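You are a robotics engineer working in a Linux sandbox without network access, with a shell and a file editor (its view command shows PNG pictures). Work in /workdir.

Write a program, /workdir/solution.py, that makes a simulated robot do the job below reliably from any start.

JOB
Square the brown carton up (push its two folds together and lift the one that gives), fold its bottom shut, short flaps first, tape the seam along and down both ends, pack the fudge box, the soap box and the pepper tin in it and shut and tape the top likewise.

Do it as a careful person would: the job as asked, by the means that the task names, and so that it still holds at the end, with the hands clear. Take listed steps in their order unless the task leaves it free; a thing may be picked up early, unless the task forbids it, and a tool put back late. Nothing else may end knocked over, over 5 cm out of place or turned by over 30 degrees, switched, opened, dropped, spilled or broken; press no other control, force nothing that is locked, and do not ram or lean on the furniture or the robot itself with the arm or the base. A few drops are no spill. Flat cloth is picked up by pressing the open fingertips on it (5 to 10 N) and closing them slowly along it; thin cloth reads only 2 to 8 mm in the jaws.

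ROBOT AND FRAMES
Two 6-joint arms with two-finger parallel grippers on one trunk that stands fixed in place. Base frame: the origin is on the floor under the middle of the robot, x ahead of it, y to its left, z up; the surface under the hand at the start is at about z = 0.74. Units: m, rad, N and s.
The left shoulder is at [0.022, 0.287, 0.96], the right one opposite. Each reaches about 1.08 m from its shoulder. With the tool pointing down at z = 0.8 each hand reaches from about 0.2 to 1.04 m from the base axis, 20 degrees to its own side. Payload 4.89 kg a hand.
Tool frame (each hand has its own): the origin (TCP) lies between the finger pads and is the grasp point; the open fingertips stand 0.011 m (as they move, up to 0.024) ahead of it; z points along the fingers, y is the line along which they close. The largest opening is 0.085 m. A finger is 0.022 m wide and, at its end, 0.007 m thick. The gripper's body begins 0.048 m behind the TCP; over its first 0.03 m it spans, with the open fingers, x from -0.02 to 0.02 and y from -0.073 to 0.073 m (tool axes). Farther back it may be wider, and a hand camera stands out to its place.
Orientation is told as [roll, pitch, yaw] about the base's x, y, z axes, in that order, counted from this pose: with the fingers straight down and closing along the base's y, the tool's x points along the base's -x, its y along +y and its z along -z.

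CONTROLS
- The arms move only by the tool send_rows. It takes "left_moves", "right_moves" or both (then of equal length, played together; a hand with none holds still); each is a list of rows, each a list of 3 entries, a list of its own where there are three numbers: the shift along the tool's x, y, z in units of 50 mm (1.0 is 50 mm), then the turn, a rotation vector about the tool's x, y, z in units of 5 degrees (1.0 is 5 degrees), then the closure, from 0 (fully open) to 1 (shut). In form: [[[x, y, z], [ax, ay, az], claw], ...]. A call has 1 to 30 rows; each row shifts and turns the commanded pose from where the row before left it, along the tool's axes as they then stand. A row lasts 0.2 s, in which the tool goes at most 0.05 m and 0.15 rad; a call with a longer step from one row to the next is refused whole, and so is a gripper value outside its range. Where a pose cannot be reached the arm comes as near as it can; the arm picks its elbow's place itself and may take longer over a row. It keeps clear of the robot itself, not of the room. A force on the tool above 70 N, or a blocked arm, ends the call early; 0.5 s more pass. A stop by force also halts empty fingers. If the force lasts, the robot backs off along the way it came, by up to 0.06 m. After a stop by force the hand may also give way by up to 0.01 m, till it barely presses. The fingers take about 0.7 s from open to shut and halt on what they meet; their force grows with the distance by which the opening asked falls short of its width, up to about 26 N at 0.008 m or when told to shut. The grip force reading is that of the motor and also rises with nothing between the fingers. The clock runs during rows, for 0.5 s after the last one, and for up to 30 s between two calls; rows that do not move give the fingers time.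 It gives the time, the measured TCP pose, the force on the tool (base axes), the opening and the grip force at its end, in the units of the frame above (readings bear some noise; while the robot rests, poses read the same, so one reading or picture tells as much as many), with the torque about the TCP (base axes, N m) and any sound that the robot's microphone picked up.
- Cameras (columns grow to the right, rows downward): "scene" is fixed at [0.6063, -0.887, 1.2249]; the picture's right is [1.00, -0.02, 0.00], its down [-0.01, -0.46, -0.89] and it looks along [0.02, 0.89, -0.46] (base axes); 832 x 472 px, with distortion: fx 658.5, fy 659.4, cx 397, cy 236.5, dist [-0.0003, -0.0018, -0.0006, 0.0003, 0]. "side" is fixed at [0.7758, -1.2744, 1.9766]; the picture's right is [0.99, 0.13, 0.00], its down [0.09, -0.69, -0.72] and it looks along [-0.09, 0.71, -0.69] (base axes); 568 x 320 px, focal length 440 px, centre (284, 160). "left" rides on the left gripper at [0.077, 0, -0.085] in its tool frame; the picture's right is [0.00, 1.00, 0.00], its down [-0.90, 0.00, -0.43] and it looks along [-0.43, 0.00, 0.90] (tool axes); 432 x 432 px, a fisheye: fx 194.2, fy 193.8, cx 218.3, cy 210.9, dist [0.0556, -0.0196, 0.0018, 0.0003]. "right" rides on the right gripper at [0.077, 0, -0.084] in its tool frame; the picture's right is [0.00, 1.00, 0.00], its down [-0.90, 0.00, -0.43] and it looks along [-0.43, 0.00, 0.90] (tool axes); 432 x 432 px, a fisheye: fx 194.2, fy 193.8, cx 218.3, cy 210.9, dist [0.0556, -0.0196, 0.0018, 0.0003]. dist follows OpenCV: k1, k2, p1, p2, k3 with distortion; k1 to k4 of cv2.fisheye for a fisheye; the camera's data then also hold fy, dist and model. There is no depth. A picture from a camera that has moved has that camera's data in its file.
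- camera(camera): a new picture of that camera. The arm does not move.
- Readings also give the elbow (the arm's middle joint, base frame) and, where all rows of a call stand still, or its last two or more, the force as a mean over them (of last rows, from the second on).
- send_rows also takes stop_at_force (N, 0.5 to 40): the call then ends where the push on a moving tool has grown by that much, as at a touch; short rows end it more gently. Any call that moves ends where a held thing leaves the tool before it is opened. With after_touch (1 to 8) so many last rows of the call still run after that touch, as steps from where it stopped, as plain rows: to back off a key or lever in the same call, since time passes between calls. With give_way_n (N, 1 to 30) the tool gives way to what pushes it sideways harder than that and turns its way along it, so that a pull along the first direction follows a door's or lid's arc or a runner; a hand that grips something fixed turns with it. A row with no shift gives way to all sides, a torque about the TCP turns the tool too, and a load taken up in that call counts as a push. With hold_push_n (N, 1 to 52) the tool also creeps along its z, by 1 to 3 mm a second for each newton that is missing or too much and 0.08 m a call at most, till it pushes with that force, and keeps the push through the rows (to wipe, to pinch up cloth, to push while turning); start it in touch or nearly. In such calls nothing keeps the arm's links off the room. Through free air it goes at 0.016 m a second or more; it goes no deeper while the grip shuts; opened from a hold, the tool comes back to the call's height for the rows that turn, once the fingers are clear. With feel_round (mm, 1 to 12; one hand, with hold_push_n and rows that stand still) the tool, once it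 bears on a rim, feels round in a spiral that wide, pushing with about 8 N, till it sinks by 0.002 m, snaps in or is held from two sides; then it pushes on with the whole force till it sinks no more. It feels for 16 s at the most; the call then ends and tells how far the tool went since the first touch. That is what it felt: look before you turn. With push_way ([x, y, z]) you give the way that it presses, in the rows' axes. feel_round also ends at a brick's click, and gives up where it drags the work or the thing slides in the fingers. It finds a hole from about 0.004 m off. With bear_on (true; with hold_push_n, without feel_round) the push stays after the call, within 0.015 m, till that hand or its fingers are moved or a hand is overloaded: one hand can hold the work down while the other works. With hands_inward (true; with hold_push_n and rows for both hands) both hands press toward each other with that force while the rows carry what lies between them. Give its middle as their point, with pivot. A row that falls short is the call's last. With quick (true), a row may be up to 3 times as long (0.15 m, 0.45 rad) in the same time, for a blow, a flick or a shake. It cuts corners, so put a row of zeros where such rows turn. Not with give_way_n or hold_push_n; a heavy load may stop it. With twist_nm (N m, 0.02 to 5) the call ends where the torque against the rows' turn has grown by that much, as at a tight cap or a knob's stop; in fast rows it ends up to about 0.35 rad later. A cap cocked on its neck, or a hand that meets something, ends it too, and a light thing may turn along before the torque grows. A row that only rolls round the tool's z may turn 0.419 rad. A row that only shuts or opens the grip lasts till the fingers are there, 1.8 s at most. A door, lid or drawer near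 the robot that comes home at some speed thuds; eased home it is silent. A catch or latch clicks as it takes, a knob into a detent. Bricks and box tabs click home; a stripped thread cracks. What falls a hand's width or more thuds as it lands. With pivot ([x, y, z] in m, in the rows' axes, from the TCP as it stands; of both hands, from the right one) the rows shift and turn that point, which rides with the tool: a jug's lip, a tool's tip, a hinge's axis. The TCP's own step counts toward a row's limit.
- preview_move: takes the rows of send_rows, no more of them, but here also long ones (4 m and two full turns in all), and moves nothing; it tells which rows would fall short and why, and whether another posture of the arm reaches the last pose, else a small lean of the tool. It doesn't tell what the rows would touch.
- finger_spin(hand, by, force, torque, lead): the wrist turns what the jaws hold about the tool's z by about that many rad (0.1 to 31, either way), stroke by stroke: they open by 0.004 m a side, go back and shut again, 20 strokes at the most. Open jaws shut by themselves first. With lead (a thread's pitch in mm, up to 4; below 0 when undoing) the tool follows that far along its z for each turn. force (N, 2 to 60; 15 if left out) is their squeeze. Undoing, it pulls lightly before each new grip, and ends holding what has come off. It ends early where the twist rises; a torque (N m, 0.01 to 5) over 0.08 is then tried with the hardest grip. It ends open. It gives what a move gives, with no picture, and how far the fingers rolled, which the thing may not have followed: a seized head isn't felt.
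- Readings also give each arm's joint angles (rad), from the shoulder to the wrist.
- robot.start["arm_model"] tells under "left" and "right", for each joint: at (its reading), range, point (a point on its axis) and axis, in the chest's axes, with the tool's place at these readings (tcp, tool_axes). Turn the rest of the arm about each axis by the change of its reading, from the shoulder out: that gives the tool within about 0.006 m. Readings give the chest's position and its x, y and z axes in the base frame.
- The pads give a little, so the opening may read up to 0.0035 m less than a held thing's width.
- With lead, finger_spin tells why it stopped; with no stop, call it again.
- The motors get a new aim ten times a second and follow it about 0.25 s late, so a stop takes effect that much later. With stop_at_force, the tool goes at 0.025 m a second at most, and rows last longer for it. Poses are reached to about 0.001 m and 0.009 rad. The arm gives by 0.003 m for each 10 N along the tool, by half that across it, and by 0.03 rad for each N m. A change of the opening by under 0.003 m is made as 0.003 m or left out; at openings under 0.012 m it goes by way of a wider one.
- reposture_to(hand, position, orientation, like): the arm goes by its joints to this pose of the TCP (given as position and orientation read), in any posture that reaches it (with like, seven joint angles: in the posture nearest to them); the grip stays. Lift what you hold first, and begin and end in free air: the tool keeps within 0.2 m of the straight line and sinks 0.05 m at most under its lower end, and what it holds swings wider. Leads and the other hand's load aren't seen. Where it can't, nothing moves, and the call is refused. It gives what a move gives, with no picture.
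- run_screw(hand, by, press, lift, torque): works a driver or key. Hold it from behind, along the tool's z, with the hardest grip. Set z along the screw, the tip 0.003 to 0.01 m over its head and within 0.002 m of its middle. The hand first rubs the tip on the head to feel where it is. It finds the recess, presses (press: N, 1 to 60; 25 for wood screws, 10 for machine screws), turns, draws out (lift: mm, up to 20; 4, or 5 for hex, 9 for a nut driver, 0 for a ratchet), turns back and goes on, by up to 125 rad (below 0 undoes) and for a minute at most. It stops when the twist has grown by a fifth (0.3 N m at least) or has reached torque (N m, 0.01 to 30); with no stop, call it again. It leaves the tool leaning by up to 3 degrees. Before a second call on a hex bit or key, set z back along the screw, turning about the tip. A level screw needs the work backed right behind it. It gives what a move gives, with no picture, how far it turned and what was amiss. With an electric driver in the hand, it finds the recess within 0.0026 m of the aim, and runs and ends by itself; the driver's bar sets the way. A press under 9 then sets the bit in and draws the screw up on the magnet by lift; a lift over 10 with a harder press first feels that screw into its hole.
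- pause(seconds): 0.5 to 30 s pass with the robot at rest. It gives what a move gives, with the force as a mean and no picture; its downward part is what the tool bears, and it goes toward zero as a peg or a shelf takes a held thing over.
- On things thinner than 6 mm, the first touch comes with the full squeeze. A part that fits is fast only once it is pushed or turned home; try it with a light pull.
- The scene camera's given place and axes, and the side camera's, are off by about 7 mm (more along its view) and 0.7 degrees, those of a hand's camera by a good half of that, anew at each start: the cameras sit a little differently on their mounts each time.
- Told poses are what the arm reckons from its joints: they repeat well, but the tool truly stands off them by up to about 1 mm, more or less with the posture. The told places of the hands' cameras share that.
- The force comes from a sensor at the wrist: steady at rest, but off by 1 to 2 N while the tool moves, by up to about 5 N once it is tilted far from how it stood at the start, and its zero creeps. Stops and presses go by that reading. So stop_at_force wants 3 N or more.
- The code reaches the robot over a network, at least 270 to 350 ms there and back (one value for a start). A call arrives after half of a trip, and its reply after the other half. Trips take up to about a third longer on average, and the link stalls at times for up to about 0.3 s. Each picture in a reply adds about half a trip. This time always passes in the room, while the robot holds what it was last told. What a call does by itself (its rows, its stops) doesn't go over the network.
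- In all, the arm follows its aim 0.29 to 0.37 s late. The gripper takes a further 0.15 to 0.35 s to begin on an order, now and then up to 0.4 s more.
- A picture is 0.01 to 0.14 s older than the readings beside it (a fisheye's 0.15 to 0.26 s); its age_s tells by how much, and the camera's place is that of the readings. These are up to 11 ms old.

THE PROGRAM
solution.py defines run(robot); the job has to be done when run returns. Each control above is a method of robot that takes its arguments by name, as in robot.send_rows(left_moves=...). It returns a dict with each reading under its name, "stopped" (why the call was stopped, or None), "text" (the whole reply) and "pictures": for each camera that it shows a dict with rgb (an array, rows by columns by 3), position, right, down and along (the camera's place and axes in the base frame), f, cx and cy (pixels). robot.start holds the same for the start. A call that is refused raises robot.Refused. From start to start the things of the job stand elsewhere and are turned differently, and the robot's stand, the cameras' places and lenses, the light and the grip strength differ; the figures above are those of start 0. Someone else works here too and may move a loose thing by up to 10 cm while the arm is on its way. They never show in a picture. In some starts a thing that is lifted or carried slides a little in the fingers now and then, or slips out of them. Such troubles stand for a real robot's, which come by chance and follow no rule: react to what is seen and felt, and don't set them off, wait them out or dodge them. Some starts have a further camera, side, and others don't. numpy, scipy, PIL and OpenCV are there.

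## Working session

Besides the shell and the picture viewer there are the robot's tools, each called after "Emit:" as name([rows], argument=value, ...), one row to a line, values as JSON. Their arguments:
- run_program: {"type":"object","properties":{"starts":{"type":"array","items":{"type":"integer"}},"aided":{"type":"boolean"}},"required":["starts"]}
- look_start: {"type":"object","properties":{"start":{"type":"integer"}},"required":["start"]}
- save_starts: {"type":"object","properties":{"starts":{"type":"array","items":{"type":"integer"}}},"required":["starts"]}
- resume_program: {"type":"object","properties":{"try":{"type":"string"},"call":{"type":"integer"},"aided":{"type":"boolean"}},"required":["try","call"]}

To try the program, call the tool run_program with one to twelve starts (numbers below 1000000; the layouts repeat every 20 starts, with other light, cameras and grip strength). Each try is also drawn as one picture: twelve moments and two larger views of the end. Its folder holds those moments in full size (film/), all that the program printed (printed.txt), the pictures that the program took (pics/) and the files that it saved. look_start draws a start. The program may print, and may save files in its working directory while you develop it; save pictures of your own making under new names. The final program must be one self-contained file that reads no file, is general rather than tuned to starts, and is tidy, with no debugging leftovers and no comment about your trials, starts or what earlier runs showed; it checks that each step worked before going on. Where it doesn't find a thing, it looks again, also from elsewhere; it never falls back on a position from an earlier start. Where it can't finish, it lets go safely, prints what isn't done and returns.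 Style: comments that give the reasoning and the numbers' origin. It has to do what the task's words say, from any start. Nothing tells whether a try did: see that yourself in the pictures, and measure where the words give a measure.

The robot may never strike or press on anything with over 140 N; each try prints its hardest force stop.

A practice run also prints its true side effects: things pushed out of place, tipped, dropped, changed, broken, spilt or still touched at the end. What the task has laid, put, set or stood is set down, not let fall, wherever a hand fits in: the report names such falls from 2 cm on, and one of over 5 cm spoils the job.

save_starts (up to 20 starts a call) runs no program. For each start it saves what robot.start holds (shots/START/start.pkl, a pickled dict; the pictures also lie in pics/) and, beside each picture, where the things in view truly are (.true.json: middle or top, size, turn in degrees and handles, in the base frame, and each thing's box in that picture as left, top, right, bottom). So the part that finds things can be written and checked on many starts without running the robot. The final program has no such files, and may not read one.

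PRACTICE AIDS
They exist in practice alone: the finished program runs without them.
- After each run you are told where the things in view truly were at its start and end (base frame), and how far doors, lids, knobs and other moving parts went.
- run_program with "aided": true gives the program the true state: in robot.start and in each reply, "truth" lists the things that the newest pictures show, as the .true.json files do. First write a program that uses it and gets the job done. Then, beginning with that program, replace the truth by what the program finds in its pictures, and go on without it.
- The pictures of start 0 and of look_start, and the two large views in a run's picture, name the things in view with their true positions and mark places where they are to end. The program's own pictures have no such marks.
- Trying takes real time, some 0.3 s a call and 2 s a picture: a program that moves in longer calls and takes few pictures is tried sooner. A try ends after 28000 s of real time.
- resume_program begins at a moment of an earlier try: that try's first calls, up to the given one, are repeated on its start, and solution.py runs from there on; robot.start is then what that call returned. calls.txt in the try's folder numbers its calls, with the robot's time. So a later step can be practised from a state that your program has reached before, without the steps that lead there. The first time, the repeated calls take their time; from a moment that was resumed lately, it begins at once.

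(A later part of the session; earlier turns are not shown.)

Emit:
run_program(starts=[501,504,511,512,515,516,518,519,506,525,540,557])

```text
start 501: the program ran to its end; ended at 1587 s after 782 calls; force stops 0; side effects: none; picture: runs/058_start501/film.png
truly, at the start (base frame, m): brown carton middle [0.656, -0.165, 0.742], turned -54.0 degrees; fudge box middle [0.406, 0.014, 0.767], turned -38.0 degrees; brown carton inside top [0.62, -0.192, 0.828], turned -54.0 degrees; soap box middle [0.474, 0.1, 0.766], turned -38.0 degrees; pepper tin middle [0.542, 0.186, 0.768], turned -38.0 degrees; narrow board middle [0.474, 0.1, 0.744], turned -38.0 degrees; open gear bag middle [0.654, 0.28, 0.794]; brown carton front bottom flap middle [0.581, -0.221, 0.742], turned to 0.0 degrees (shut 90.0, open 0.0); brown carton left bottom flap middle [0.563, -0.19, 0.749], turned to 0.0 degrees (shut 90.0, open 0.0); brown carton back bottom flap middle [0.681, -0.358, 0.752], turned to 0.0 degrees (shut 90.0, open 0.0); brown carton left top flap middle [0.708, -0.084, 0.749], turned to 0.0 degrees (shut 90.0, open 0.0); brown carton right bottom flap middle [0.705, -0.384, 0.745], turned to -0.0 degrees (shut 90.0, open 0.0); brown carton left wall middle [0.635, -0.137, 0.749], turned to 2.0 degrees (shut 90.0, open 0.0); brown carton back wall middle [0.757, -0.302, 0.752], turned to 178.0 degrees (shut 90.0, open 0.0); brown carton front top flap middle [0.732, -0.11, 0.742], turned to 0.0 degrees (shut 90.0, open 0.0); brown carton right wall middle [0.778, -0.331, 0.745], turned to 2.0 degrees (shut 90.0, open 0.0)
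truly, at the end (base frame, m): brown carton middle [0.678, -0.124, 0.792], turned -27.0 degrees; fudge box middle [0.64, -0.204, 0.761], turned -117.0 degrees; brown carton inside top [0.638, -0.201, 0.748], turned -27.0 degrees; soap box middle [0.622, -0.236, 0.796], turned -117.0 degrees; pepper tin middle [0.659, -0.165, 0.799], turned 54.0 degrees; brown carton left top flap middle [0.57, -0.165, 0.839], turned to 90.5 degrees (shut 90.0, open 0.0); brown carton front top flap middle [0.658, -0.162, 0.843], turned to 90.3 degrees (shut 90.0, open 0.0); brown carton left wall middle [0.531, -0.146, 0.792], turned to 88.7 degrees (shut 90.0, open 0.0); brown carton back top flap middle [0.621, -0.241, 0.843], turned to 90.3 degrees (shut 90.0, open 0.0); brown carton right top flap middle [0.709, -0.238, 0.838], turned to 91.2 degrees (shut 90.0, open 0.0); brown carton right wall middle [0.748, -0.257, 0.792], turned to 88.7 degrees (shut 90.0, open 0.0); red tape gun middle [0.928, -0.45, 0.769], turned 57.0 degrees; brown carton left bottom flap middle [0.57, -0.165, 0.745], turned to 89.7 degrees (shut 90.0, open 0.0); brown carton front bottom flap middle [0.658, -0.162, 0.742], turned to 90.0 degrees (shut 90.0, open 0.0); brown carton back wall middle [0.601, -0.28, 0.792], turned to 91.3 degrees (shut 90.0, open 0.0); brown carton back bottom flap middle [0.621, -0.241, 0.742], turned to 90.0 degrees (shut 90.0, open 0.0)
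truly, parts that move: brown carton front bottom flap turns from 90 (shut) to 0 (open) degrees: 0 at the start, 0 to 90.3 on the way, 90 at the end; brown carton left bottom flap turns from 90 (shut) to 0 (open) degrees: 0 at the start, 0 to 148.2 on the way, 89.7 at the end; brown carton back bottom flap turns from 90 (shut) to 0 (open) degrees: 0 at the start, 0 to 90.3 on the way, 90 at the end; brown carton left top flap turns from 90 (shut) to 0 (open) degrees: 0 at the start, 0 to 149.6 on the way, 90.5 at the end; brown carton right bottom flap turns from 90 (shut) to 0 (open) degrees: -0 at the start, -0 to 151.9 on the way, 89.7 at the end; brown carton left wall turns from 90 (shut) to 0 (open) degrees: 2 at the start, 2 to 132.9 on the way, 88.7 at the end; brown carton back wall turns from 90 (shut) to 0 (open) degrees: 178 at the start, 47.1 to 178 on the way, 91.3 at the end; brown carton front top flap turns from 90 (shut) to 0 (open) degrees: 0 at the start, 0 to 90.3 on the way, 90.3 at the end
tape, try 1: the roller is caught
tape, try 1: the roller is caught
tape, try 2: the carton is not found
tape, try 3: the carton is not found
tape, try 4: the carton is not found
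tape, try 5: the carton is not found
tape, try 6: the carton is not found
Stopped, because the carton is not found. Not done: shutting and taping its top, putting the tape gun back.

start 504: the program ran to its end; ended at 1021 s after 475 calls; force stops 0; side effects: none; picture: runs/058_start504/film.png
truly, at the start (base frame, m): brown carton middle [0.644, -0.081, 0.742], turned -17.0 degrees; fudge box middle [0.402, 0.008, 0.767], turned -36.0 degrees; brown carton inside top [0.631, -0.124, 0.828], turned -17.0 degrees; soap box middle [0.468, 0.097, 0.766], turned -36.0 degrees; pepper tin middle [0.533, 0.185, 0.768], turned -36.0 degrees; open gear bag middle [0.654, 0.35, 0.794]; carton leaflet middle [0.92, 0.171, 0.873], turned -47.0 degrees; brown carton left top flap middle [0.635, 0.015, 0.749], turned to 0.0 degrees (shut 90.0, open 0.0); brown carton front top flap middle [0.67, 0.009, 0.742], turned to 0.0 degrees (shut 90.0, open 0.0); narrow board middle [0.468, 0.097, 0.744], turned -36.0 degrees; brown carton back bottom flap middle [0.78, -0.22, 0.752], turned to 0.0 degrees (shut 90.0, open 0.0); brown carton left wall middle [0.61, -0.071, 0.749], turned to 2.0 degrees (shut 90.0, open 0.0); brown carton right bottom flap middle [0.815, -0.226, 0.745], turned to -0.0 degrees (shut 90.0, open 0.0); brown carton back top flap middle [0.833, -0.04, 0.752], turned to 0.0 degrees (shut 90.0, open 0.0); brown carton front bottom flap middle [0.617, -0.171, 0.742], turned to 0.0 degrees (shut 90.0, open 0.0); red tape gun middle [0.921, -0.385, 0.769], turned 40.0 degrees
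truly, at the end (base frame, m): brown carton middle [0.668, -0.067, 0.792], turned -37.0 degrees; fudge box middle [0.616, -0.141, 0.761], turned -127.0 degrees; brown carton inside top [0.616, -0.136, 0.748], turned -37.0 degrees; soap box middle [0.597, -0.166, 0.796], turned -126.0 degrees; pepper tin middle [0.644, -0.103, 0.799], turned 29.0 degrees; brown carton left top flap middle [0.555, -0.09, 0.839], turned to 90.0 degrees (shut 90.0, open 0.0); brown carton right top flap middle [0.68, -0.186, 0.838], turned to 91.0 degrees (shut 90.0, open 0.0); brown carton back top flap middle [0.593, -0.174, 0.843], turned to 90.1 degrees (shut 90.0, open 0.0); brown carton front top flap middle [0.642, -0.102, 0.843], turned to 90.2 degrees (shut 90.0, open 0.0); brown carton left wall middle [0.52, -0.065, 0.792], turned to 88.6 degrees (shut 90.0, open 0.0); brown carton right wall middle [0.715, -0.211, 0.792], turned to 88.6 degrees (shut 90.0, open 0.0); brown carton back wall middle [0.567, -0.208, 0.792], turned to 91.4 degrees (shut 90.0, open 0.0); brown carton left bottom flap middle [0.555, -0.09, 0.745], turned to 89.7 degrees (shut 90.0, open 0.0); brown carton right bottom flap middle [0.68, -0.186, 0.746], turned to 90.3 degrees (shut 90.0, open 0.0); narrow board middle [0.468, 0.097, 0.744], turned -36.0 degrees; brown carton back bottom flap middle [0.593, -0.174, 0.742], turned to 90.0 degrees (shut 90.0, open 0.0)
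truly, parts that move: brown carton left top flap turns from 90 (shut) to 0 (open) degrees: 0 at the start, 0 to 148.7 on the way, 90 at the end; brown carton front top flap turns from 90 (shut) to 0 (open) degrees: 0 at the start, 0 to 90.3 on the way, 90.2 at the end; brown carton back bottom flap turns from 90 (shut) to 0 (open) degrees: 0 at the start, 0 to 90.4 on the way, 90 at the end; brown carton left wall turns from 90 (shut) to 0 (open) degrees: 2 at the start, 2 to 133.5 on the way, 88.6 at the end; brown carton right bottom flap turns from 90 (shut) to 0 (open) degrees: -0 at the start, -0 to 155.6 on the way, 90.3 at the end; brown carton back top flap turns from 90 (shut) to 0 (open) degrees: 0 at the start, 0 to 90.3 on the way, 90.1 at the end; brown carton front bottom flap turns from 90 (shut) to 0 (open) degrees: 0 at the start, 0 to 90.3 on the way, 90 at the end; brown carton back wall turns from 90 (shut) to 0 (open) degrees: 178 at the start, 46.5 to 178 on the way, 91.4 at the end
The carton is packed and taped shut.

start 511: the program ran to its end; ended at 1085 s after 539 calls; force stops 0; side effects: none; picture: runs/058_start511/film.png
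truly, at the start (base frame, m): brown carton middle [0.612, -0.04, 0.742], turned -41.0 degrees; fudge box middle [0.35, 0.058, 0.767], turned -52.0 degrees; brown carton inside top [0.583, -0.073, 0.828], turned -41.0 degrees; soap box middle [0.437, 0.125, 0.766], turned -52.0 degrees; pepper tin middle [0.524, 0.193, 0.768], turned -52.0 degrees; open gear bag middle [0.619, 0.386, 0.794]; carton leaflet middle [0.856, 0.191, 0.873], turned -47.0 degrees; brown carton left bottom flap middle [0.527, -0.084, 0.749], turned to 0.0 degrees (shut 90.0, open 0.0); brown carton front bottom flap middle [0.55, -0.11, 0.742], turned to 0.0 degrees (shut 90.0, open 0.0); brown carton back bottom flap middle [0.678, -0.222, 0.752], turned to 0.0 degrees (shut 90.0, open 0.0); brown carton left top flap middle [0.645, 0.051, 0.749], turned to 0.0 degrees (shut 90.0, open 0.0); brown carton left wall middle [0.586, -0.016, 0.749], turned to 2.0 degrees (shut 90.0, open 0.0); brown carton front top flap middle [0.674, 0.031, 0.742], turned to 0.0 degrees (shut 90.0, open 0.0); brown carton right bottom flap middle [0.707, -0.243, 0.745], turned to -0.0 degrees (shut 90.0, open 0.0); brown carton back wall middle [0.74, -0.152, 0.752], turned to 178.0 degrees (shut 90.0, open 0.0); brown carton right wall middle [0.766, -0.175, 0.745], turned to 2.0 degrees (shut 90.0, open 0.0)
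truly, at the end (base frame, m): brown carton middle [0.662, -0.034, 0.792], turned -26.0 degrees; fudge box middle [0.626, -0.114, 0.761], turned -116.0 degrees; brown carton inside top [0.624, -0.112, 0.748], turned -26.0 degrees; soap box middle [0.615, -0.14, 0.796], turned -117.0 degrees; pepper tin middle [0.642, -0.076, 0.799], turned 38.0 degrees; brown carton left top flap middle [0.555, -0.078, 0.838], turned to 90.9 degrees (shut 90.0, open 0.0); brown carton right top flap middle [0.696, -0.149, 0.838], turned to 91.1 degrees (shut 90.0, open 0.0); brown carton back top flap middle [0.608, -0.154, 0.843], turned to 90.0 degrees (shut 90.0, open 0.0); brown carton front top flap middle [0.643, -0.073, 0.843], turned to 90.3 degrees (shut 90.0, open 0.0); brown carton left wall middle [0.516, -0.06, 0.792], turned to 88.5 degrees (shut 90.0, open 0.0); brown carton right wall middle [0.735, -0.167, 0.792], turned to 88.5 degrees (shut 90.0, open 0.0); brown carton back wall middle [0.589, -0.192, 0.792], turned to 91.5 degrees (shut 90.0, open 0.0); brown carton left bottom flap middle [0.555, -0.078, 0.747], turned to 91.8 degrees (shut 90.0, open 0.0); red tape gun middle [0.853, -0.329, 0.769], turned 36.0 degrees; narrow board middle [0.436, 0.13, 0.744], turned -53.0 degrees; brown carton back bottom flap middle [0.608, -0.154, 0.742], turned to 90.0 degrees (shut 90.0, open 0.0)
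truly, parts that move: brown carton left bottom flap turns from 90 (shut) to 0 (open) degrees: 0 at the start, 0 to 158.4 on the way, 91.8 at the end; brown carton front bottom flap turns from 90 (shut) to 0 (open) degrees: 0 at the start, 0 to 90.4 on the way, 90 at the end; brown carton back bottom flap turns from 90 (shut) to 0 (open) degrees: 0 at the start, 0 to 90.3 on the way, 90 at the end; brown carton left top flap turns from 90 (shut) to 0 (open) degrees: 0 at the start, 0 to 150.5 on the way, 90.9 at the end; brown carton left wall turns from 90 (shut) to 0 (open) degrees: 2 at the start, 2 to 134 on the way, 88.5 at the end; brown carton front top flap turns from 90 (shut) to 0 (open) degrees: 0 at the start, -0.1 to 90.3 on the way, 90.3 at the end; brown carton right bottom flap turns from 90 (shut) to 0 (open) degrees: -0 at the start, -0 to 143.5 on the way, 89.7 at the end; brown carton back wall turns from 90 (shut) to 0 (open) degrees: 178 at the start, 46 to 178 on the way, 91.5 at the end
The carton is packed and taped shut.

start 512: the program ran to its end; ended at 1022 s after 490 calls; force stops 0; side effects: none; picture: runs/058_start512/film.png
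truly, at the start (base frame, m): brown carton middle [0.624, -0.042, 0.742], turned -55.0 degrees; fudge box middle [0.403, 0.072, 0.767], turned -44.0 degrees; brown carton inside top [0.587, -0.068, 0.828], turned -55.0 degrees; soap box middle [0.479, 0.152, 0.766], turned -44.0 degrees; pepper tin middle [0.556, 0.231, 0.768], turned -44.0 degrees; brown carton back bottom flap middle [0.644, -0.235, 0.752], turned to 0.0 degrees (shut 90.0, open 0.0); open gear bag middle [0.654, 0.421, 0.794]; brown carton right bottom flap middle [0.668, -0.262, 0.745], turned to -0.0 degrees (shut 90.0, open 0.0); narrow board middle [0.479, 0.152, 0.744], turned -44.0 degrees; brown carton back wall middle [0.721, -0.182, 0.752], turned to 178.0 degrees (shut 90.0, open 0.0); brown carton front bottom flap middle [0.547, -0.096, 0.742], turned to 0.0 degrees (shut 90.0, open 0.0); brown carton right wall middle [0.742, -0.21, 0.745], turned to 2.0 degrees (shut 90.0, open 0.0); brown carton left bottom flap middle [0.53, -0.065, 0.749], turned to 0.0 degrees (shut 90.0, open 0.0); brown carton left wall middle [0.604, -0.014, 0.749], turned to 2.0 degrees (shut 90.0, open 0.0); brown carton back top flap middle [0.798, -0.128, 0.752], turned to 0.0 degrees (shut 90.0, open 0.0); brown carton left top flap middle [0.677, 0.038, 0.749], turned to 0.0 degrees (shut 90.0, open 0.0)
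truly, at the end (base frame, m): brown carton middle [0.677, 0.008, 0.792], turned -25.0 degrees; fudge box middle [0.637, -0.074, 0.761], turned -114.0 degrees; brown carton inside top [0.64, -0.07, 0.748], turned -25.0 degrees; soap box middle [0.624, -0.101, 0.796], turned -115.0 degrees; pepper tin middle [0.657, -0.034, 0.799], turned 38.0 degrees; brown carton left top flap middle [0.569, -0.037, 0.838], turned to 91.0 degrees (shut 90.0, open 0.0); brown carton right top flap middle [0.711, -0.104, 0.839], turned to 90.6 degrees (shut 90.0, open 0.0); brown carton back top flap middle [0.622, -0.11, 0.843], turned to 90.1 degrees (shut 90.0, open 0.0); brown carton front top flap middle [0.659, -0.031, 0.843], turned to 90.3 degrees (shut 90.0, open 0.0); brown carton left wall middle [0.53, -0.019, 0.792], turned to 89.8 degrees (shut 90.0, open 0.0); brown carton right wall middle [0.75, -0.123, 0.792], turned to 89.8 degrees (shut 90.0, open 0.0); brown carton back wall middle [0.603, -0.149, 0.792], turned to 90.2 degrees (shut 90.0, open 0.0); brown carton left bottom flap middle [0.569, -0.037, 0.745], turned to 89.7 degrees (shut 90.0, open 0.0); brown carton right bottom flap middle [0.711, -0.104, 0.745], turned to 89.7 degrees (shut 90.0, open 0.0); narrow board middle [0.479, 0.151, 0.744], turned -44.0 degrees; brown carton back bottom flap middle [0.622, -0.11, 0.742], turned to 90.0 degrees (shut 90.0, open 0.0)
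truly, parts that move: brown carton back bottom flap turns from 90 (shut) to 0 (open) degrees: 0 at the start, 0 to 90.3 on the way, 90 at the end; brown carton right bottom flap turns from 90 (shut) to 0 (open) degrees: -0 at the start, -0 to 153.2 on the way, 89.7 at the end; brown carton back wall turns from 90 (shut) to 0 (open) degrees: 178 at the start, 47 to 178 on the way, 90.2 at the end; brown carton front bottom flap turns from 90 (shut) to 0 (open) degrees: 0 at the start, 0 to 90.4 on the way, 90 at the end; brown carton right wall turns from 90 (shut) to 0 (open) degrees: 2 at the start, 2 to 133 on the way, 89.8 at the end; brown carton left bottom flap turns from 90 (shut) to 0 (open) degrees: 0 at the start, 0 to 148 on the way, 89.7 at the end; brown carton left wall turns from 90 (shut) to 0 (open) degrees: 2 at the start, 2 to 133 on the way, 89.8 at the end; brown carton back top flap turns from 90 (shut) to 0 (open) degrees: 0 at the start, 0 to 90.3 on the way, 90.1 at the end
The carton is packed and taped shut.

start 515: the program ran to its end; ended at 1294 s after 618 calls; force stops 0; side effects: none; picture: runs/058_start515/film.png
truly, at the start (base frame, m): brown carton middle [0.702, -0.094, 0.742], turned -36.0 degrees; fudge box middle [0.417, -0.01, 0.767], turned -49.0 degrees; brown carton inside top [0.676, -0.13, 0.828], turned -36.0 degrees; soap box middle [0.5, 0.063, 0.766], turned -49.0 degrees; pepper tin middle [0.583, 0.135, 0.768], turned -49.0 degrees; open gear bag middle [0.69, 0.315, 0.794]; brown carton left bottom flap middle [0.621, -0.147, 0.749], turned to 0.0 degrees (shut 90.0, open 0.0); brown carton front bottom flap middle [0.647, -0.17, 0.742], turned to 0.0 degrees (shut 90.0, open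 0.0); brown carton back bottom flap middle [0.785, -0.27, 0.752], turned to 0.0 degrees (shut 90.0, open 0.0); brown carton left wall middle [0.673, -0.074, 0.749], turned to 2.0 degrees (shut 90.0, open 0.0); brown carton right bottom flap middle [0.816, -0.287, 0.745], turned to -0.0 degrees (shut 90.0, open 0.0); brown carton back wall middle [0.84, -0.194, 0.752], turned to 178.0 degrees (shut 90.0, open 0.0); carton leaflet middle [0.938, 0.112, 0.873], turned -46.0 degrees; brown carton left top flap middle [0.726, -0.001, 0.749], turned to 0.0 degrees (shut 90.0, open 0.0); brown carton front top flap middle [0.757, -0.018, 0.742], turned to 0.0 degrees (shut 90.0, open 0.0); cabin door lever middle [0.644, 0.66, 1.021], turned to -0.0 degrees (shut 0.0, open 40.0)
truly, at the end (base frame, m): brown carton middle [0.711, -0.092, 0.792], turned -27.0 degrees; fudge box middle [0.677, -0.167, 0.761], turned -116.0 degrees; brown carton inside top [0.672, -0.169, 0.748], turned -27.0 degrees; soap box middle [0.657, -0.205, 0.796], turned -116.0 degrees; pepper tin middle [0.696, -0.135, 0.799], turned 39.0 degrees; brown carton left top flap middle [0.604, -0.134, 0.838], turned to 91.1 degrees (shut 90.0, open 0.0); brown carton right top flap middle [0.744, -0.206, 0.839], turned to 90.6 degrees (shut 90.0, open 0.0); brown carton back top flap middle [0.656, -0.21, 0.843], turned to 90.0 degrees (shut 90.0, open 0.0); brown carton front top flap middle [0.692, -0.13, 0.843], turned to 90.3 degrees (shut 90.0, open 0.0); brown carton left wall middle [0.565, -0.116, 0.792], turned to 88.4 degrees (shut 90.0, open 0.0); brown carton right wall middle [0.783, -0.225, 0.792], turned to 88.4 degrees (shut 90.0, open 0.0); brown carton back wall middle [0.637, -0.249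, 0.792], turned to 91.6 degrees (shut 90.0, open 0.0); brown carton left bottom flap middle [0.604, -0.134, 0.746], turned to 90.9 degrees (shut 90.0, open 0.0); narrow board middle [0.5, 0.063, 0.744], turned -49.0 degrees; brown carton back bottom flap middle [0.656, -0.21, 0.742], turned to 90.0 degrees (shut 90.0, open 0.0); brown carton front bottom flap middle [0.692, -0.13, 0.742], turned to 90.0 degrees (shut 90.0, open 0.0)
truly, parts that move: brown carton left bottom flap turns from 90 (shut) to 0 (open) degrees: 0 at the start, 0 to 156.9 on the way, 90.9 at the end; brown carton front bottom flap turns from 90 (shut) to 0 (open) degrees: 0 at the start, 0 to 90.4 on the way, 90 at the end; brown carton back bottom flap turns from 90 (shut) to 0 (open) degrees: 0 at the start, -1.5 to 90.3 on the way, 90 at the end; brown carton left wall turns from 90 (shut) to 0 (open) degrees: 2 at the start, 2 to 134.5 on the way, 88.4 at the end; brown carton right bottom flap turns from 90 (shut) to 0 (open) degrees: -0 at the start, -0 to 144.4 on the way, 89.7 at the end; brown carton back wall turns from 90 (shut) to 0 (open) degrees: 178 at the start, 45.5 to 178 on the way, 91.6 at the end; brown carton left top flap turns from 90 (shut) to 0 (open) degrees: 0 at the start, 0 to 150.8 on the way, 91.1 at the end; brown carton front top flap turns from 90 (shut) to 0 (open) degrees: 0 at the start, 0 to 90.3 on the way, 90.3 at the end
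tape, try 1: the tape gun has slid too far
pack, try 1: what the hand held has left it
pack, try 1: what the hand held has left it
pack, try 2: what the hand held has left it
The carton is packed and taped shut.

start 516: the program ran to its end; ended at 1046 s after 480 calls; force stops 0; side effects: none; picture: runs/058_start516/film.png
truly, at the start (base frame, m): brown carton middle [0.66, -0.06, 0.742], turned -77.0 degrees; fudge box middle [0.536, 0.16, 0.767], turned 131.0 degrees; brown carton inside top [0.616, -0.07, 0.828], turned -77.0 degrees; soap box middle [0.453, 0.088, 0.766], turned 131.0 degrees; pepper tin middle [0.371, 0.015, 0.768], turned 131.0 degrees; brown carton back bottom flap middle [0.608, -0.247, 0.752], turned to 0.0 degrees (shut 90.0, open 0.0); brown carton back wall middle [0.699, -0.225, 0.752], turned to 178.0 degrees (shut 90.0, open 0.0); open gear bag middle [0.654, 0.35, 0.794]; brown carton back top flap middle [0.79, -0.203, 0.752], turned to 0.0 degrees (shut 90.0, open 0.0); brown carton front bottom flap middle [0.568, -0.082, 0.742], turned to 0.0 degrees (shut 90.0, open 0.0); brown carton left bottom flap middle [0.564, -0.047, 0.749], turned to 0.0 degrees (shut 90.0, open 0.0); brown carton left wall middle [0.651, -0.026, 0.749], turned to 2.0 degrees (shut 90.0, open 0.0); narrow board middle [0.453, 0.088, 0.744], turned 131.0 degrees; carton leaflet middle [0.896, 0.149, 0.873], turned -49.0 degrees; brown carton front top flap middle [0.751, -0.038, 0.742], turned to 0.0 degrees (shut 90.0, open 0.0); red tape gun middle [0.95, -0.409, 0.769], turned 46.0 degrees
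truly, at the end (base frame, m): brown carton middle [0.683, -0.069, 0.792], turned -26.0 degrees; fudge box middle [0.645, -0.15, 0.761], turned 64.0 degrees; brown carton inside top [0.645, -0.147, 0.748], turned -26.0 degrees; soap box middle [0.63, -0.181, 0.796], turned 64.0 degrees; pepper tin middle [0.665, -0.108, 0.799], turned -104.0 degrees; brown carton left top flap middle [0.576, -0.112, 0.839], turned to 90.0 degrees (shut 90.0, open 0.0); brown carton right top flap middle [0.716, -0.183, 0.838], turned to 91.1 degrees (shut 90.0, open 0.0); brown carton back top flap middle [0.628, -0.187, 0.843], turned to 90.0 degrees (shut 90.0, open 0.0); brown carton front top flap middle [0.664, -0.108, 0.843], turned to 90.3 degrees (shut 90.0, open 0.0); brown carton left wall middle [0.537, -0.094, 0.792], turned to 88.9 degrees (shut 90.0, open 0.0); brown carton right wall middle [0.755, -0.201, 0.792], turned to 88.9 degrees (shut 90.0, open 0.0); brown carton back wall middle [0.609, -0.226, 0.792], turned to 91.1 degrees (shut 90.0, open 0.0); brown carton left bottom flap middle [0.576, -0.112, 0.745], turned to 89.7 degrees (shut 90.0, open 0.0); brown carton back bottom flap middle [0.628, -0.187, 0.742], turned to 90.0 degrees (shut 90.0, open 0.0); narrow board middle [0.45, 0.097, 0.744], turned 132.0 degrees; brown carton front bottom flap middle [0.664, -0.108, 0.742], turned to 90.0 degrees (shut 90.0, open 0.0)
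truly, parts that move: brown carton back bottom flap turns from 90 (shut) to 0 (open) degrees: 0 at the start, -0.1 to 90.3 on the way, 90 at the end; brown carton back wall turns from 90 (shut) to 0 (open) degrees: 178 at the start, 46.2 to 178 on the way, 91.1 at the end; brown carton back top flap turns from 90 (shut) to 0 (open) degrees: 0 at the start, 0 to 90.3 on the way, 90 at the end; brown carton front bottom flap turns from 90 (shut) to 0 (open) degrees: 0 at the start, 0 to 90.3 on the way, 90 at the end; brown carton left bottom flap turns from 90 (shut) to 0 (open) degrees: 0 at the start, 0 to 145.1 on the way, 89.7 at the end; brown carton left wall turns from 90 (shut) to 0 (open) degrees: 2 at the start, 2 to 133.8 on the way, 88.9 at the end; brown carton front top flap turns from 90 (shut) to 0 (open) degrees: 0 at the start, 0 to 90.3 on the way, 90.3 at the end; brown carton left top flap turns from 90 (shut) to 0 (open) degrees: 0 at the start, 0 to 148.9 on the way, 90 at the end
The carton is packed and taped shut.

start 518: the program ran to its end; ended at 1028 s after 487 calls; force stops 0; side effects: none; picture: runs/058_start518/film.png
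truly, at the start (base frame, m): brown carton middle [0.611, 0.03, 0.742], turned -34.0 degrees; fudge box middle [0.359, 0.129, 0.767], turned -43.0 degrees; brown carton inside top [0.586, -0.007, 0.828], turned -34.0 degrees; soap box middle [0.433, 0.21, 0.766], turned -43.0 degrees; pepper tin middle [0.508, 0.291, 0.768], turned -43.0 degrees; open gear bag middle [0.619, 0.456, 0.794]; brown carton front bottom flap middle [0.559, -0.048, 0.742], turned to 0.0 degrees (shut 90.0, open 0.0); brown carton left bottom flap middle [0.532, -0.025, 0.749], turned to 0.0 degrees (shut 90.0, open 0.0); brown carton back bottom flap middle [0.7, -0.143, 0.752], turned to 0.0 degrees (shut 90.0, open 0.0); brown carton left wall middle [0.582, 0.049, 0.749], turned to 2.0 degrees (shut 90.0, open 0.0); carton leaflet middle [0.836, 0.249, 0.873], turned -44.0 degrees; brown carton back wall middle [0.752, -0.065, 0.752], turned to 178.0 degrees (shut 90.0, open 0.0); brown carton right bottom flap middle [0.731, -0.159, 0.745], turned to -0.0 degrees (shut 90.0, open 0.0); cabin door lever middle [0.573, 0.801, 1.021], turned to -0.0 degrees (shut 0.0, open 40.0); brown carton right wall middle [0.781, -0.084, 0.745], turned to 2.0 degrees (shut 90.0, open 0.0); brown carton left top flap middle [0.632, 0.124, 0.749], turned to 0.0 degrees (shut 90.0, open 0.0)
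truly, at the end (base frame, m): brown carton middle [0.658, 0.043, 0.792], turned -25.0 degrees; fudge box middle [0.624, -0.037, 0.761], turned -115.0 degrees; brown carton inside top [0.622, -0.036, 0.748], turned -25.0 degrees; soap box middle [0.608, -0.067, 0.796], turned -115.0 degrees; pepper tin middle [0.642, 0.006, 0.799], turned 52.0 degrees; brown carton left top flap middle [0.552, -0.003, 0.839], turned to 90.7 degrees (shut 90.0, open 0.0); brown carton right top flap middle [0.694, -0.07, 0.838], turned to 91.0 degrees (shut 90.0, open 0.0); brown carton back top flap middle [0.606, -0.076, 0.843], turned to 90.0 degrees (shut 90.0, open 0.0); brown carton front top flap middle [0.64, 0.004, 0.843], turned to 90.3 degrees (shut 90.0, open 0.0); brown carton left wall middle [0.512, 0.015, 0.792], turned to 89.0 degrees (shut 90.0, open 0.0); brown carton right wall middle [0.734, -0.087, 0.792], turned to 89.0 degrees (shut 90.0, open 0.0); brown carton back wall middle [0.588, -0.116, 0.792], turned to 91.0 degrees (shut 90.0, open 0.0); brown carton left bottom flap middle [0.552, -0.003, 0.745], turned to 89.7 degrees (shut 90.0, open 0.0); brown carton back bottom flap middle [0.606, -0.076, 0.742], turned to 90.0 degrees (shut 90.0, open 0.0); narrow board middle [0.433, 0.21, 0.744], turned -43.0 degrees; brown carton front bottom flap middle [0.64, 0.004, 0.742], turned to 90.0 degrees (shut 90.0, open 0.0)
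truly, parts that move: brown carton front bottom flap turns from 90 (shut) to 0 (open) degrees: 0 at the start, 0 to 90.3 on the way, 90 at the end; brown carton left bottom flap turns from 90 (shut) to 0 (open) degrees: 0 at the start, 0 to 151.7 on the way, 89.7 at the end; brown carton back bottom flap turns from 90 (shut) to 0 (open) degrees: 0 at the start, 0 to 90.3 on the way, 90 at the end; brown carton left wall turns from 90 (shut) to 0 (open) degrees: 2 at the start, 2 to 133 on the way, 89 at the end; brown carton back wall turns from 90 (shut) to 0 (open) degrees: 178 at the start, 47 to 178 on the way, 91 at the end; brown carton right bottom flap turns from 90 (shut) to 0 (open) degrees: -0 at the start, -0 to 150.4 on the way, 89.7 at the end; cabin door lever turns from 0 (shut) to 40 (open) degrees: -0 at the start, -0 to -0 on the way, -0 at the end; brown carton right wall turns from 90 (shut) to 0 (open) degrees: 2 at the start, 2 to 133 on the way, 89 at the end
The carton is packed and taped shut.

start 519: the program ran to its end; ended at 1052 s after 508 calls; force stops 0; side effects: none; picture: runs/058_start519/film.png
truly, at the start (base frame, m): brown carton middle [0.611, -0.194, 0.742], turned -30.0 degrees; fudge box middle [0.392, 0.031, 0.767], turned -63.0 degrees; brown carton inside top [0.589, -0.233, 0.828], turned -30.0 degrees; soap box middle [0.49, 0.081, 0.766], turned -63.0 degrees; pepper tin middle [0.588, 0.132, 0.768], turned -63.0 degrees; brown carton left bottom flap middle [0.536, -0.254, 0.749], turned to 0.0 degrees (shut 90.0, open 0.0); open gear bag middle [0.654, 0.28, 0.794]; brown carton front bottom flap middle [0.564, -0.275, 0.742], turned to 0.0 degrees (shut 90.0, open 0.0); narrow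 board middle [0.49, 0.081, 0.744], turned -63.0 degrees; brown carton left wall middle [0.581, -0.177, 0.749], turned to 2.0 degrees (shut 90.0, open 0.0); brown carton back bottom flap middle [0.71, -0.361, 0.752], turned to 0.0 degrees (shut 90.0, open 0.0); brown carton right bottom flap middle [0.743, -0.376, 0.745], turned to -0.0 degrees (shut 90.0, open 0.0); brown carton back wall middle [0.758, -0.281, 0.752], turned to 178.0 degrees (shut 90.0, open 0.0); brown carton left top flap middle [0.627, -0.099, 0.749], turned to 0.0 degrees (shut 90.0, open 0.0); brown carton right wall middle [0.788, -0.298, 0.745], turned to 2.0 degrees (shut 90.0, open 0.0); brown carton front top flap middle [0.659, -0.114, 0.742], turned to 0.0 degrees (shut 90.0, open 0.0)
truly, at the end (base frame, m): brown carton middle [0.675, -0.135, 0.792], turned -25.0 degrees; fudge box middle [0.636, -0.215, 0.761], turned -115.0 degrees; brown carton inside top [0.638, -0.214, 0.748], turned -25.0 degrees; soap box middle [0.621, -0.246, 0.796], turned -115.0 degrees; pepper tin middle [0.654, -0.177, 0.799], turned 2.0 degrees; brown carton left top flap middle [0.566, -0.181, 0.838], turned to 91.1 degrees (shut 90.0, open 0.0); brown carton right top flap middle [0.709, -0.246, 0.838], turned to 90.9 degrees (shut 90.0, open 0.0); brown carton back top flap middle [0.618, -0.253, 0.843], turned to 90.1 degrees (shut 90.0, open 0.0); brown carton front top flap middle [0.656, -0.174, 0.843], turned to 90.3 degrees (shut 90.0, open 0.0); brown carton left wall middle [0.527, -0.162, 0.792], turned to 90.4 degrees (shut 90.0, open 0.0); brown carton back wall middle [0.6, -0.292, 0.792], turned to 89.6 degrees (shut 90.0, open 0.0); brown carton right wall middle [0.748, -0.265, 0.792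], turned to 90.4 degrees (shut 90.0, open 0.0); brown carton left bottom flap middle [0.566, -0.181, 0.746], turned to 90.0 degrees (shut 90.0, open 0.0); brown carton back bottom flap middle [0.618, -0.253, 0.742], turned to 90.0 degrees (shut 90.0, open 0.0); brown carton front bottom flap middle [0.656, -0.174, 0.742], turned to 90.0 degrees (shut 90.0, open 0.0); narrow board middle [0.49, 0.081, 0.744], turned -63.0 degrees
truly, parts that move: brown carton left bottom flap turns from 90 (shut) to 0 (open) degrees: 0 at the start, 0 to 155 on the way, 90 at the end; brown carton front bottom flap turns from 90 (shut) to 0 (open) degrees: 0 at the start, 0 to 90.3 on the way, 90 at the end; brown carton left wall turns from 90 (shut) to 0 (open) degrees: 2 at the start, 2 to 133.1 on the way, 90.4 at the end; brown carton back bottom flap turns from 90 (shut) to 0 (open) degrees: 0 at the start, 0 to 90.3 on the way, 90 at the end; brown carton right bottom flap turns from 90 (shut) to 0 (open) degrees: -0 at the start, -0 to 145.7 on the way, 89.7 at the end; brown carton back wall turns from 90 (shut) to 0 (open) degrees: 178 at the start, 46.9 to 178 on the way, 89.6 at the end; brown carton left top flap turns from 90 (shut) to 0 (open) degrees: 0 at the start, 0 to 150.9 on the way, 91.1 at the end; brown carton right wall turns from 90 (shut) to 0 (open) degrees: 2 at the start, 2 to 133.1 on the way, 90.4 at the end
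The carton is packed and taped shut.

start 506: the program ran to its end; ended at 1179 s after 551 calls; force stops 0; side effects: none; picture: runs/058_start506/film.png
truly, at the start (base frame, m): brown carton middle [0.436, -0.131, 0.742], turned -72.0 degrees; fudge box middle [0.44, 0.16, 0.767], turned -88.0 degrees; brown carton inside top [0.394, -0.144, 0.828], turned -72.0 degrees; soap box middle [0.55, 0.163, 0.766], turned -88.0 degrees; pepper tin middle [0.66, 0.166, 0.768], turned -88.0 degrees; open gear bag middle [0.81, 0.185, 0.794]; narrow board middle [0.55, 0.163, 0.744], turned -88.0 degrees; brown carton back top flap middle [0.577, -0.264, 0.752], turned to 0.0 degrees (shut 90.0, open 0.0); brown carton back wall middle [0.488, -0.293, 0.752], turned to 178.0 degrees (shut 90.0, open 0.0); brown carton right wall middle [0.498, -0.326, 0.745], turned to 2.0 degrees (shut 90.0, open 0.0); brown carton front top flap middle [0.526, -0.102, 0.742], turned to 0.0 degrees (shut 90.0, open 0.0); brown carton left top flap middle [0.511, -0.07, 0.749], turned to 0.0 degrees (shut 90.0, open 0.0); brown carton left wall middle [0.426, -0.097, 0.749], turned to 2.0 degrees (shut 90.0, open 0.0); brown carton back bottom flap middle [0.398, -0.321, 0.752], turned to 0.0 degrees (shut 90.0, open 0.0); brown carton right bottom flap middle [0.412, -0.353, 0.745], turned to -0.0 degrees (shut 90.0, open 0.0); brown carton front bottom flap middle [0.347, -0.159, 0.742], turned to 0.0 degrees (shut 90.0, open 0.0)
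truly, at the end (base frame, m): brown carton middle [0.566, -0.1, 0.792], turned -47.0 degrees; fudge box middle [0.505, -0.162, 0.761], turned -137.0 degrees; brown carton inside top [0.503, -0.16, 0.748], turned -47.0 degrees; soap box middle [0.475, -0.184, 0.796], turned -136.0 degrees; pepper tin middle [0.528, -0.133, 0.799], turned -15.0 degrees; brown carton right top flap middle [0.557, -0.219, 0.838], turned to 91.0 degrees (shut 90.0, open 0.0); brown carton left top flap middle [0.45, -0.103, 0.838], turned to 91.2 degrees (shut 90.0, open 0.0); brown carton back top flap middle [0.473, -0.192, 0.843], turned to 90.0 degrees (shut 90.0, open 0.0); brown carton right wall middle [0.587, -0.25, 0.792], turned to 89.0 degrees (shut 90.0, open 0.0); brown carton left wall middle [0.42, -0.072, 0.792], turned to 89.0 degrees (shut 90.0, open 0.0); brown carton front top flap middle [0.534, -0.13, 0.843], turned to 90.3 degrees (shut 90.0, open 0.0); brown carton back wall middle [0.441, -0.222, 0.792], turned to 91.0 degrees (shut 90.0, open 0.0); brown carton left bottom flap middle [0.45, -0.103, 0.745], turned to 89.7 degrees (shut 90.0, open 0.0); red tape gun middle [0.55, -0.467, 0.769], turned -3.0 degrees; brown carton back bottom flap middle [0.473, -0.192, 0.742], turned to 90.0 degrees (shut 90.0, open 0.0); brown carton front bottom flap middle [0.534, -0.13, 0.742], turned to 90.0 degrees (shut 90.0, open 0.0)
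truly, parts that move: brown carton back top flap turns from 90 (shut) to 0 (open) degrees: 0 at the start, -2.2 to 90.3 on the way, 90 at the end; brown carton back wall turns from 90 (shut) to 0 (open) degrees: 178 at the start, 47 to 178 on the way, 91 at the end; brown carton right wall turns from 90 (shut) to 0 (open) degrees: 2 at the start, 2 to 133 on the way, 89 at the end; brown carton front top flap turns from 90 (shut) to 0 (open) degrees: 0 at the start, 0 to 90.3 on the way, 90.3 at the end; brown carton left top flap turns from 90 (shut) to 0 (open) degrees: 0 at the start, 0 to 150.9 on the way, 91.2 at the end; brown carton left wall turns from 90 (shut) to 0 (open) degrees: 2 at the start, 2 to 133 on the way, 89 at the end; brown carton back bottom flap turns from 90 (shut) to 0 (open) degrees: 0 at the start, 0 to 90.3 on the way, 90 at the end; brown carton right bottom flap turns from 90 (shut) to 0 (open) degrees: -0 at the start, -0 to 156.1 on the way, 90.5 at the end
The carton is packed and taped shut.

start 525: the program ran to its end; ended at 1021 s after 500 calls; force stops 0; side effects: none; picture: runs/058_start525/film.png
truly, at the start (base frame, m): brown carton middle [0.634, -0.143, 0.742], turned -44.0 degrees; fudge box middle [0.432, -0.027, 0.767], turned -45.0 degrees; brown carton inside top [0.603, -0.175, 0.828], turned -44.0 degrees; soap box middle [0.509, 0.051, 0.766], turned -45.0 degrees; pepper tin middle [0.587, 0.129, 0.768], turned -45.0 degrees; brown carton back bottom flap middle [0.69, -0.329, 0.752], turned to 0.0 degrees (shut 90.0, open 0.0); brown carton right bottom flap middle [0.717, -0.351, 0.745], turned to -0.0 degrees (shut 90.0, open 0.0); narrow board middle [0.509, 0.051, 0.744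], turned -45.0 degrees; brown carton back wall middle [0.755, -0.262, 0.752], turned to 178.0 degrees (shut 90.0, open 0.0); open gear bag middle [0.69, 0.315, 0.794]; brown carton right wall middle [0.78, -0.287, 0.745], turned to 2.0 degrees (shut 90.0, open 0.0); brown carton front bottom flap middle [0.568, -0.21, 0.742], turned to 0.0 degrees (shut 90.0, open 0.0); brown carton left top flap middle [0.672, -0.055, 0.749], turned to 0.0 degrees (shut 90.0, open 0.0); brown carton left bottom flap middle [0.546, -0.183, 0.749], turned to 0.0 degrees (shut 90.0, open 0.0); brown carton back top flap middle [0.821, -0.195, 0.752], turned to 0.0 degrees (shut 90.0, open 0.0); brown carton right top flap middle [0.843, -0.223, 0.745], turned to -0.0 degrees (shut 90.0, open 0.0)
truly, at the end (base frame, m): brown carton middle [0.715, -0.102, 0.792], turned -26.0 degrees; fudge box middle [0.674, -0.185, 0.761], turned -116.0 degrees; brown carton inside top [0.677, -0.18, 0.748], turned -26.0 degrees; soap box middle [0.658, -0.212, 0.796], turned -117.0 degrees; pepper tin middle [0.692, -0.142, 0.799], turned 54.0 degrees; brown carton left top flap middle [0.605, -0.145, 0.839], turned to 90.8 degrees (shut 90.0, open 0.0); brown carton right top flap middle [0.747, -0.214, 0.838], turned to 91.3 degrees (shut 90.0, open 0.0); brown carton back top flap middle [0.656, -0.218, 0.843], turned to 90.0 degrees (shut 90.0, open 0.0); brown carton front top flap middle [0.696, -0.141, 0.843], turned to 90.3 degrees (shut 90.0, open 0.0); brown carton left wall middle [0.567, -0.126, 0.792], turned to 90.4 degrees (shut 90.0, open 0.0); brown carton right wall middle [0.785, -0.233, 0.792], turned to 90.4 degrees (shut 90.0, open 0.0); brown carton back wall middle [0.637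, -0.257, 0.792], turned to 89.6 degrees (shut 90.0, open 0.0); brown carton left bottom flap middle [0.605, -0.145, 0.746], turned to 90.8 degrees (shut 90.0, open 0.0); narrow board middle [0.509, 0.051, 0.744], turned -45.0 degrees; brown carton back bottom flap middle [0.656, -0.218, 0.742], turned to 90.0 degrees (shut 90.0, open 0.0); brown carton front bottom flap middle [0.696, -0.141, 0.742], turned to 90.0 degrees (shut 90.0, open 0.0)
truly, parts that move: brown carton back bottom flap turns from 90 (shut) to 0 (open) degrees: 0 at the start, -1.7 to 90.3 on the way, 90 at the end; brown carton right bottom flap turns from 90 (shut) to 0 (open) degrees: -0 at the start, -0 to 146.5 on the way, 89.7 at the end; brown carton back wall turns from 90 (shut) to 0 (open) degrees: 178 at the start, 45.2 to 178 on the way, 89.6 at the end; brown carton right wall turns from 90 (shut) to 0 (open) degrees: 2 at the start, 2 to 134.8 on the way, 90.4 at the end; brown carton front bottom flap turns from 90 (shut) to 0 (open) degrees: 0 at the start, 0 to 90.3 on the way, 90 at the end; brown carton left top flap turns from 90 (shut) to 0 (open) degrees: 0 at the start, 0 to 149.4 on the way, 90.8 at the end; brown carton left bottom flap turns from 90 (shut) to 0 (open) degrees: 0 at the start, 0 to 156.3 on the way, 90.8 at the end; brown carton back top flap turns from 90 (shut) to 0 (open) degrees: 0 at the start, 0 to 90.4 on the way, 90 at the end
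The carton is packed and taped shut.

start 540: the program ran to its end; ended at 1076 s after 522 calls; force stops 0; side effects: none; picture: runs/058_start540/film.png
truly, at the start (base frame, m): brown carton middle [0.611, -0.115, 0.742], turned -37.0 degrees; fudge box middle [0.351, -0.02, 0.767], turned -36.0 degrees; brown carton inside top [0.585, -0.151, 0.828], turned -37.0 degrees; soap box middle [0.415, 0.07, 0.766], turned -36.0 degrees; pepper tin middle [0.479, 0.16, 0.768], turned -36.0 degrees; brown carton back bottom flap middle [0.69, -0.292, 0.752], turned to 0.0 degrees (shut 90.0, open 0.0); brown carton right bottom flap middle [0.721, -0.31, 0.745], turned to -0.0 degrees (shut 90.0, open 0.0); open gear bag middle [0.619, 0.315, 0.794]; red tape gun middle [0.869, -0.36, 0.769], turned 36.0 degrees; brown carton right wall middle [0.775, -0.239, 0.745], turned to 2.0 degrees (shut 90.0, open 0.0); brown carton back wall middle [0.747, -0.218, 0.752], turned to 178.0 degrees (shut 90.0, open 0.0); narrow board middle [0.415, 0.07, 0.744], turned -36.0 degrees; brown carton front bottom flap middle [0.555, -0.19, 0.742], turned to 0.0 degrees (shut 90.0, open 0.0); brown carton left top flap middle [0.637, -0.022, 0.749], turned to 0.0 degrees (shut 90.0, open 0.0); brown carton back top flap middle [0.803, -0.143, 0.752], turned to 0.0 degrees (shut 90.0, open 0.0); brown carton left bottom flap middle [0.529, -0.166, 0.749], turned to 0.0 degrees (shut 90.0, open 0.0)
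truly, at the end (base frame, m): brown carton middle [0.646, -0.089, 0.792], turned -25.0 degrees; fudge box middle [0.608, -0.169, 0.761], turned -115.0 degrees; brown carton inside top [0.609, -0.168, 0.748], turned -25.0 degrees; soap box middle [0.592, -0.201, 0.796], turned -115.0 degrees; pepper tin middle [0.624, -0.133, 0.799], turned 75.0 degrees; brown carton left top flap middle [0.538, -0.135, 0.838], turned to 91.0 degrees (shut 90.0, open 0.0); brown carton right top flap middle [0.681, -0.202, 0.839], turned to 90.1 degrees (shut 90.0, open 0.0); brown carton back top flap middle [0.592, -0.208, 0.843], turned to 90.0 degrees (shut 90.0, open 0.0); brown carton front top flap middle [0.628, -0.129, 0.843], turned to 90.3 degrees (shut 90.0, open 0.0); brown carton left wall middle [0.499, -0.117, 0.792], turned to 89.6 degrees (shut 90.0, open 0.0); brown carton right wall middle [0.72, -0.22, 0.792], turned to 89.6 degrees (shut 90.0, open 0.0); brown carton back wall middle [0.573, -0.247, 0.792], turned to 90.4 degrees (shut 90.0, open 0.0); brown carton left bottom flap middle [0.538, -0.135, 0.745], turned to 89.7 degrees (shut 90.0, open 0.0); narrow board middle [0.415, 0.07, 0.744], turned -36.0 degrees; brown carton back bottom flap middle [0.592, -0.208, 0.742], turned to 90.0 degrees (shut 90.0, open 0.0); brown carton front bottom flap middle [0.628, -0.129, 0.742], turned to 90.0 degrees (shut 90.0, open 0.0)
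truly, parts that move: brown carton back bottom flap turns from 90 (shut) to 0 (open) degrees: 0 at the start, -1 to 90.4 on the way, 90 at the end; brown carton right bottom flap turns from 90 (shut) to 0 (open) degrees: -0 at the start, -0 to 151.7 on the way, 89.7 at the end; brown carton right wall turns from 90 (shut) to 0 (open) degrees: 2 at the start, 2 to 133.2 on the way, 89.6 at the end; brown carton back wall turns from 90 (shut) to 0 (open) degrees: 178 at the start, 46.8 to 178 on the way, 90.4 at the end; brown carton front bottom flap turns from 90 (shut) to 0 (open) degrees: 0 at the start, 0 to 90.4 on the way, 90 at the end; brown carton left top flap turns from 90 (shut) to 0 (open) degrees: 0 at the start, 0 to 150.7 on the way, 91 at the end; brown carton back top flap turns from 90 (shut) to 0 (open) degrees: 0 at the start, -0.1 to 90.3 on the way, 90 at the end; brown carton left bottom flap turns from 90 (shut) to 0 (open) degrees: 0 at the start, 0 to 150.4 on the way, 89.7 at the end
The carton is packed and taped shut.

start 557: the program ran to its end; ended at 1033 s after 525 calls; force stops 0; side effects: tape gun was pushed out of place; picture: runs/058_start557/film.png
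truly, at the start (base frame, m): brown carton middle [0.647, -0.104, 0.742], turned -39.0 degrees; fudge box middle [0.404, 0.011, 0.767], turned -41.0 degrees; brown carton inside top [0.619, -0.139, 0.828], turned -39.0 degrees; soap box middle [0.476, 0.095, 0.766], turned -41.0 degrees; pepper tin middle [0.548, 0.178, 0.768], turned -41.0 degrees; brown carton back bottom flap middle [0.72, -0.284, 0.752], turned to 0.0 degrees (shut 90.0, open 0.0); brown carton right bottom flap middle [0.75, -0.303, 0.745], turned to -0.0 degrees (shut 90.0, open 0.0); narrow board middle [0.476, 0.095, 0.744], turned -41.0 degrees; brown carton back wall middle [0.779, -0.211, 0.752], turned to 178.0 degrees (shut 90.0, open 0.0); brown carton right wall middle [0.807, -0.233, 0.745], turned to 2.0 degrees (shut 90.0, open 0.0); open gear bag middle [0.654, 0.35, 0.794]; brown carton front bottom flap middle [0.588, -0.177, 0.742], turned to 0.0 degrees (shut 90.0, open 0.0); brown carton left top flap middle [0.677, -0.012, 0.749], turned to 0.0 degrees (shut 90.0, open 0.0); brown carton left bottom flap middle [0.563, -0.152, 0.749], turned to 0.0 degrees (shut 90.0, open 0.0); brown carton left wall middle [0.62, -0.082, 0.749], turned to 2.0 degrees (shut 90.0, open 0.0); red tape gun middle [0.928, -0.336, 0.769], turned 53.0 degrees
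truly, at the end (base frame, m): brown carton middle [0.541, -0.184, 0.876], turned -28.0 degrees; fudge box middle [0.404, 0.011, 0.767], turned -41.0 degrees; brown carton inside top [0.583, -0.108, 0.921], turned -28.0 degrees; soap box middle [0.476, 0.095, 0.766], turned -41.0 degrees; pepper tin middle [0.548, 0.178, 0.768], turned -41.0 degrees; brown carton back bottom flap middle [0.612, -0.064, 0.953], turned to 53.4 degrees (shut 90.0, open 0.0); brown carton left bottom flap middle [0.515, -0.073, 0.924], turned to 88.8 degrees (shut 90.0, open 0.0); brown carton left wall middle [0.478, -0.051, 0.876], turned to 88.2 degrees (shut 90.0, open 0.0); brown carton back wall middle [0.628, -0.034, 0.876], turned to 91.8 degrees (shut 90.0, open 0.0); brown carton front bottom flap middle [0.558, -0.154, 0.953], turned to 53.4 degrees (shut 90.0, open 0.0); brown carton right bottom flap middle [0.655, -0.145, 0.919], turned to 95.0 degrees (shut 90.0, open 0.0); brown carton right wall middle [0.692, -0.167, 0.876], turned to 88.2 degrees (shut 90.0, open 0.0); brown carton left top flap middle [0.478, -0.051, 0.787], turned to 0.3 degrees (shut 90.0, open 0.0); brown carton back top flap middle [0.628, -0.034, 0.783], turned to 0.9 degrees (shut 90.0, open 0.0); red tape gun middle [0.978, -0.378, 0.769], turned 50.0 degrees; brown carton front top flap middle [0.542, -0.183, 0.783], turned to 1.3 degrees (shut 90.0, open 0.0)
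truly, parts that move: brown carton back bottom flap turns from 90 (shut) to 0 (open) degrees: 0 at the start, 0 to 90.3 on the way, 53.4 at the end; brown carton right bottom flap turns from 90 (shut) to 0 (open) degrees: -0 at the start, -0 to 158.1 on the way, 95 at the end; brown carton back wall turns from 90 (shut) to 0 (open) degrees: 178 at the start, 46.9 to 178 on the way, 91.8 at the end; brown carton right wall turns from 90 (shut) to 0 (open) degrees: 2 at the start, 2 to 133.1 on the way, 88.2 at the end; brown carton front bottom flap turns from 90 (shut) to 0 (open) degrees: 0 at the start, 0 to 90.3 on the way, 53.4 at the end; brown carton left top flap turns from 90 (shut) to 0 (open) degrees: 0 at the start, 0 to 0.3 on the way, 0.3 at the end; brown carton left bottom flap turns from 90 (shut) to 0 (open) degrees: 0 at the start, 0 to 142.5 on the way, 88.8 at the end; brown carton left wall turns from 90 (shut) to 0 (open) degrees: 2 at the start, 2 to 133.1 on the way, 88.2 at the end
tape, try 1: the tape gun cannot be brought within reach
tape, try 2: the tape gun cannot be brought within reach
tape, try 3: the tape gun cannot be brought within reach
tape, try 4: the tape gun cannot be brought within reach
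tape, try 5: the tape gun cannot be brought within reach
tape, try 6: the tape gun cannot be brought within reach
Stopped, because the tape gun cannot be brought within reach. Not done: shutting and taping its bottom, standing it on its bottom, packing the fudge box, packing the soap box, packing the pepper tin, shutting and taping its top, putting the tape gun back.
```

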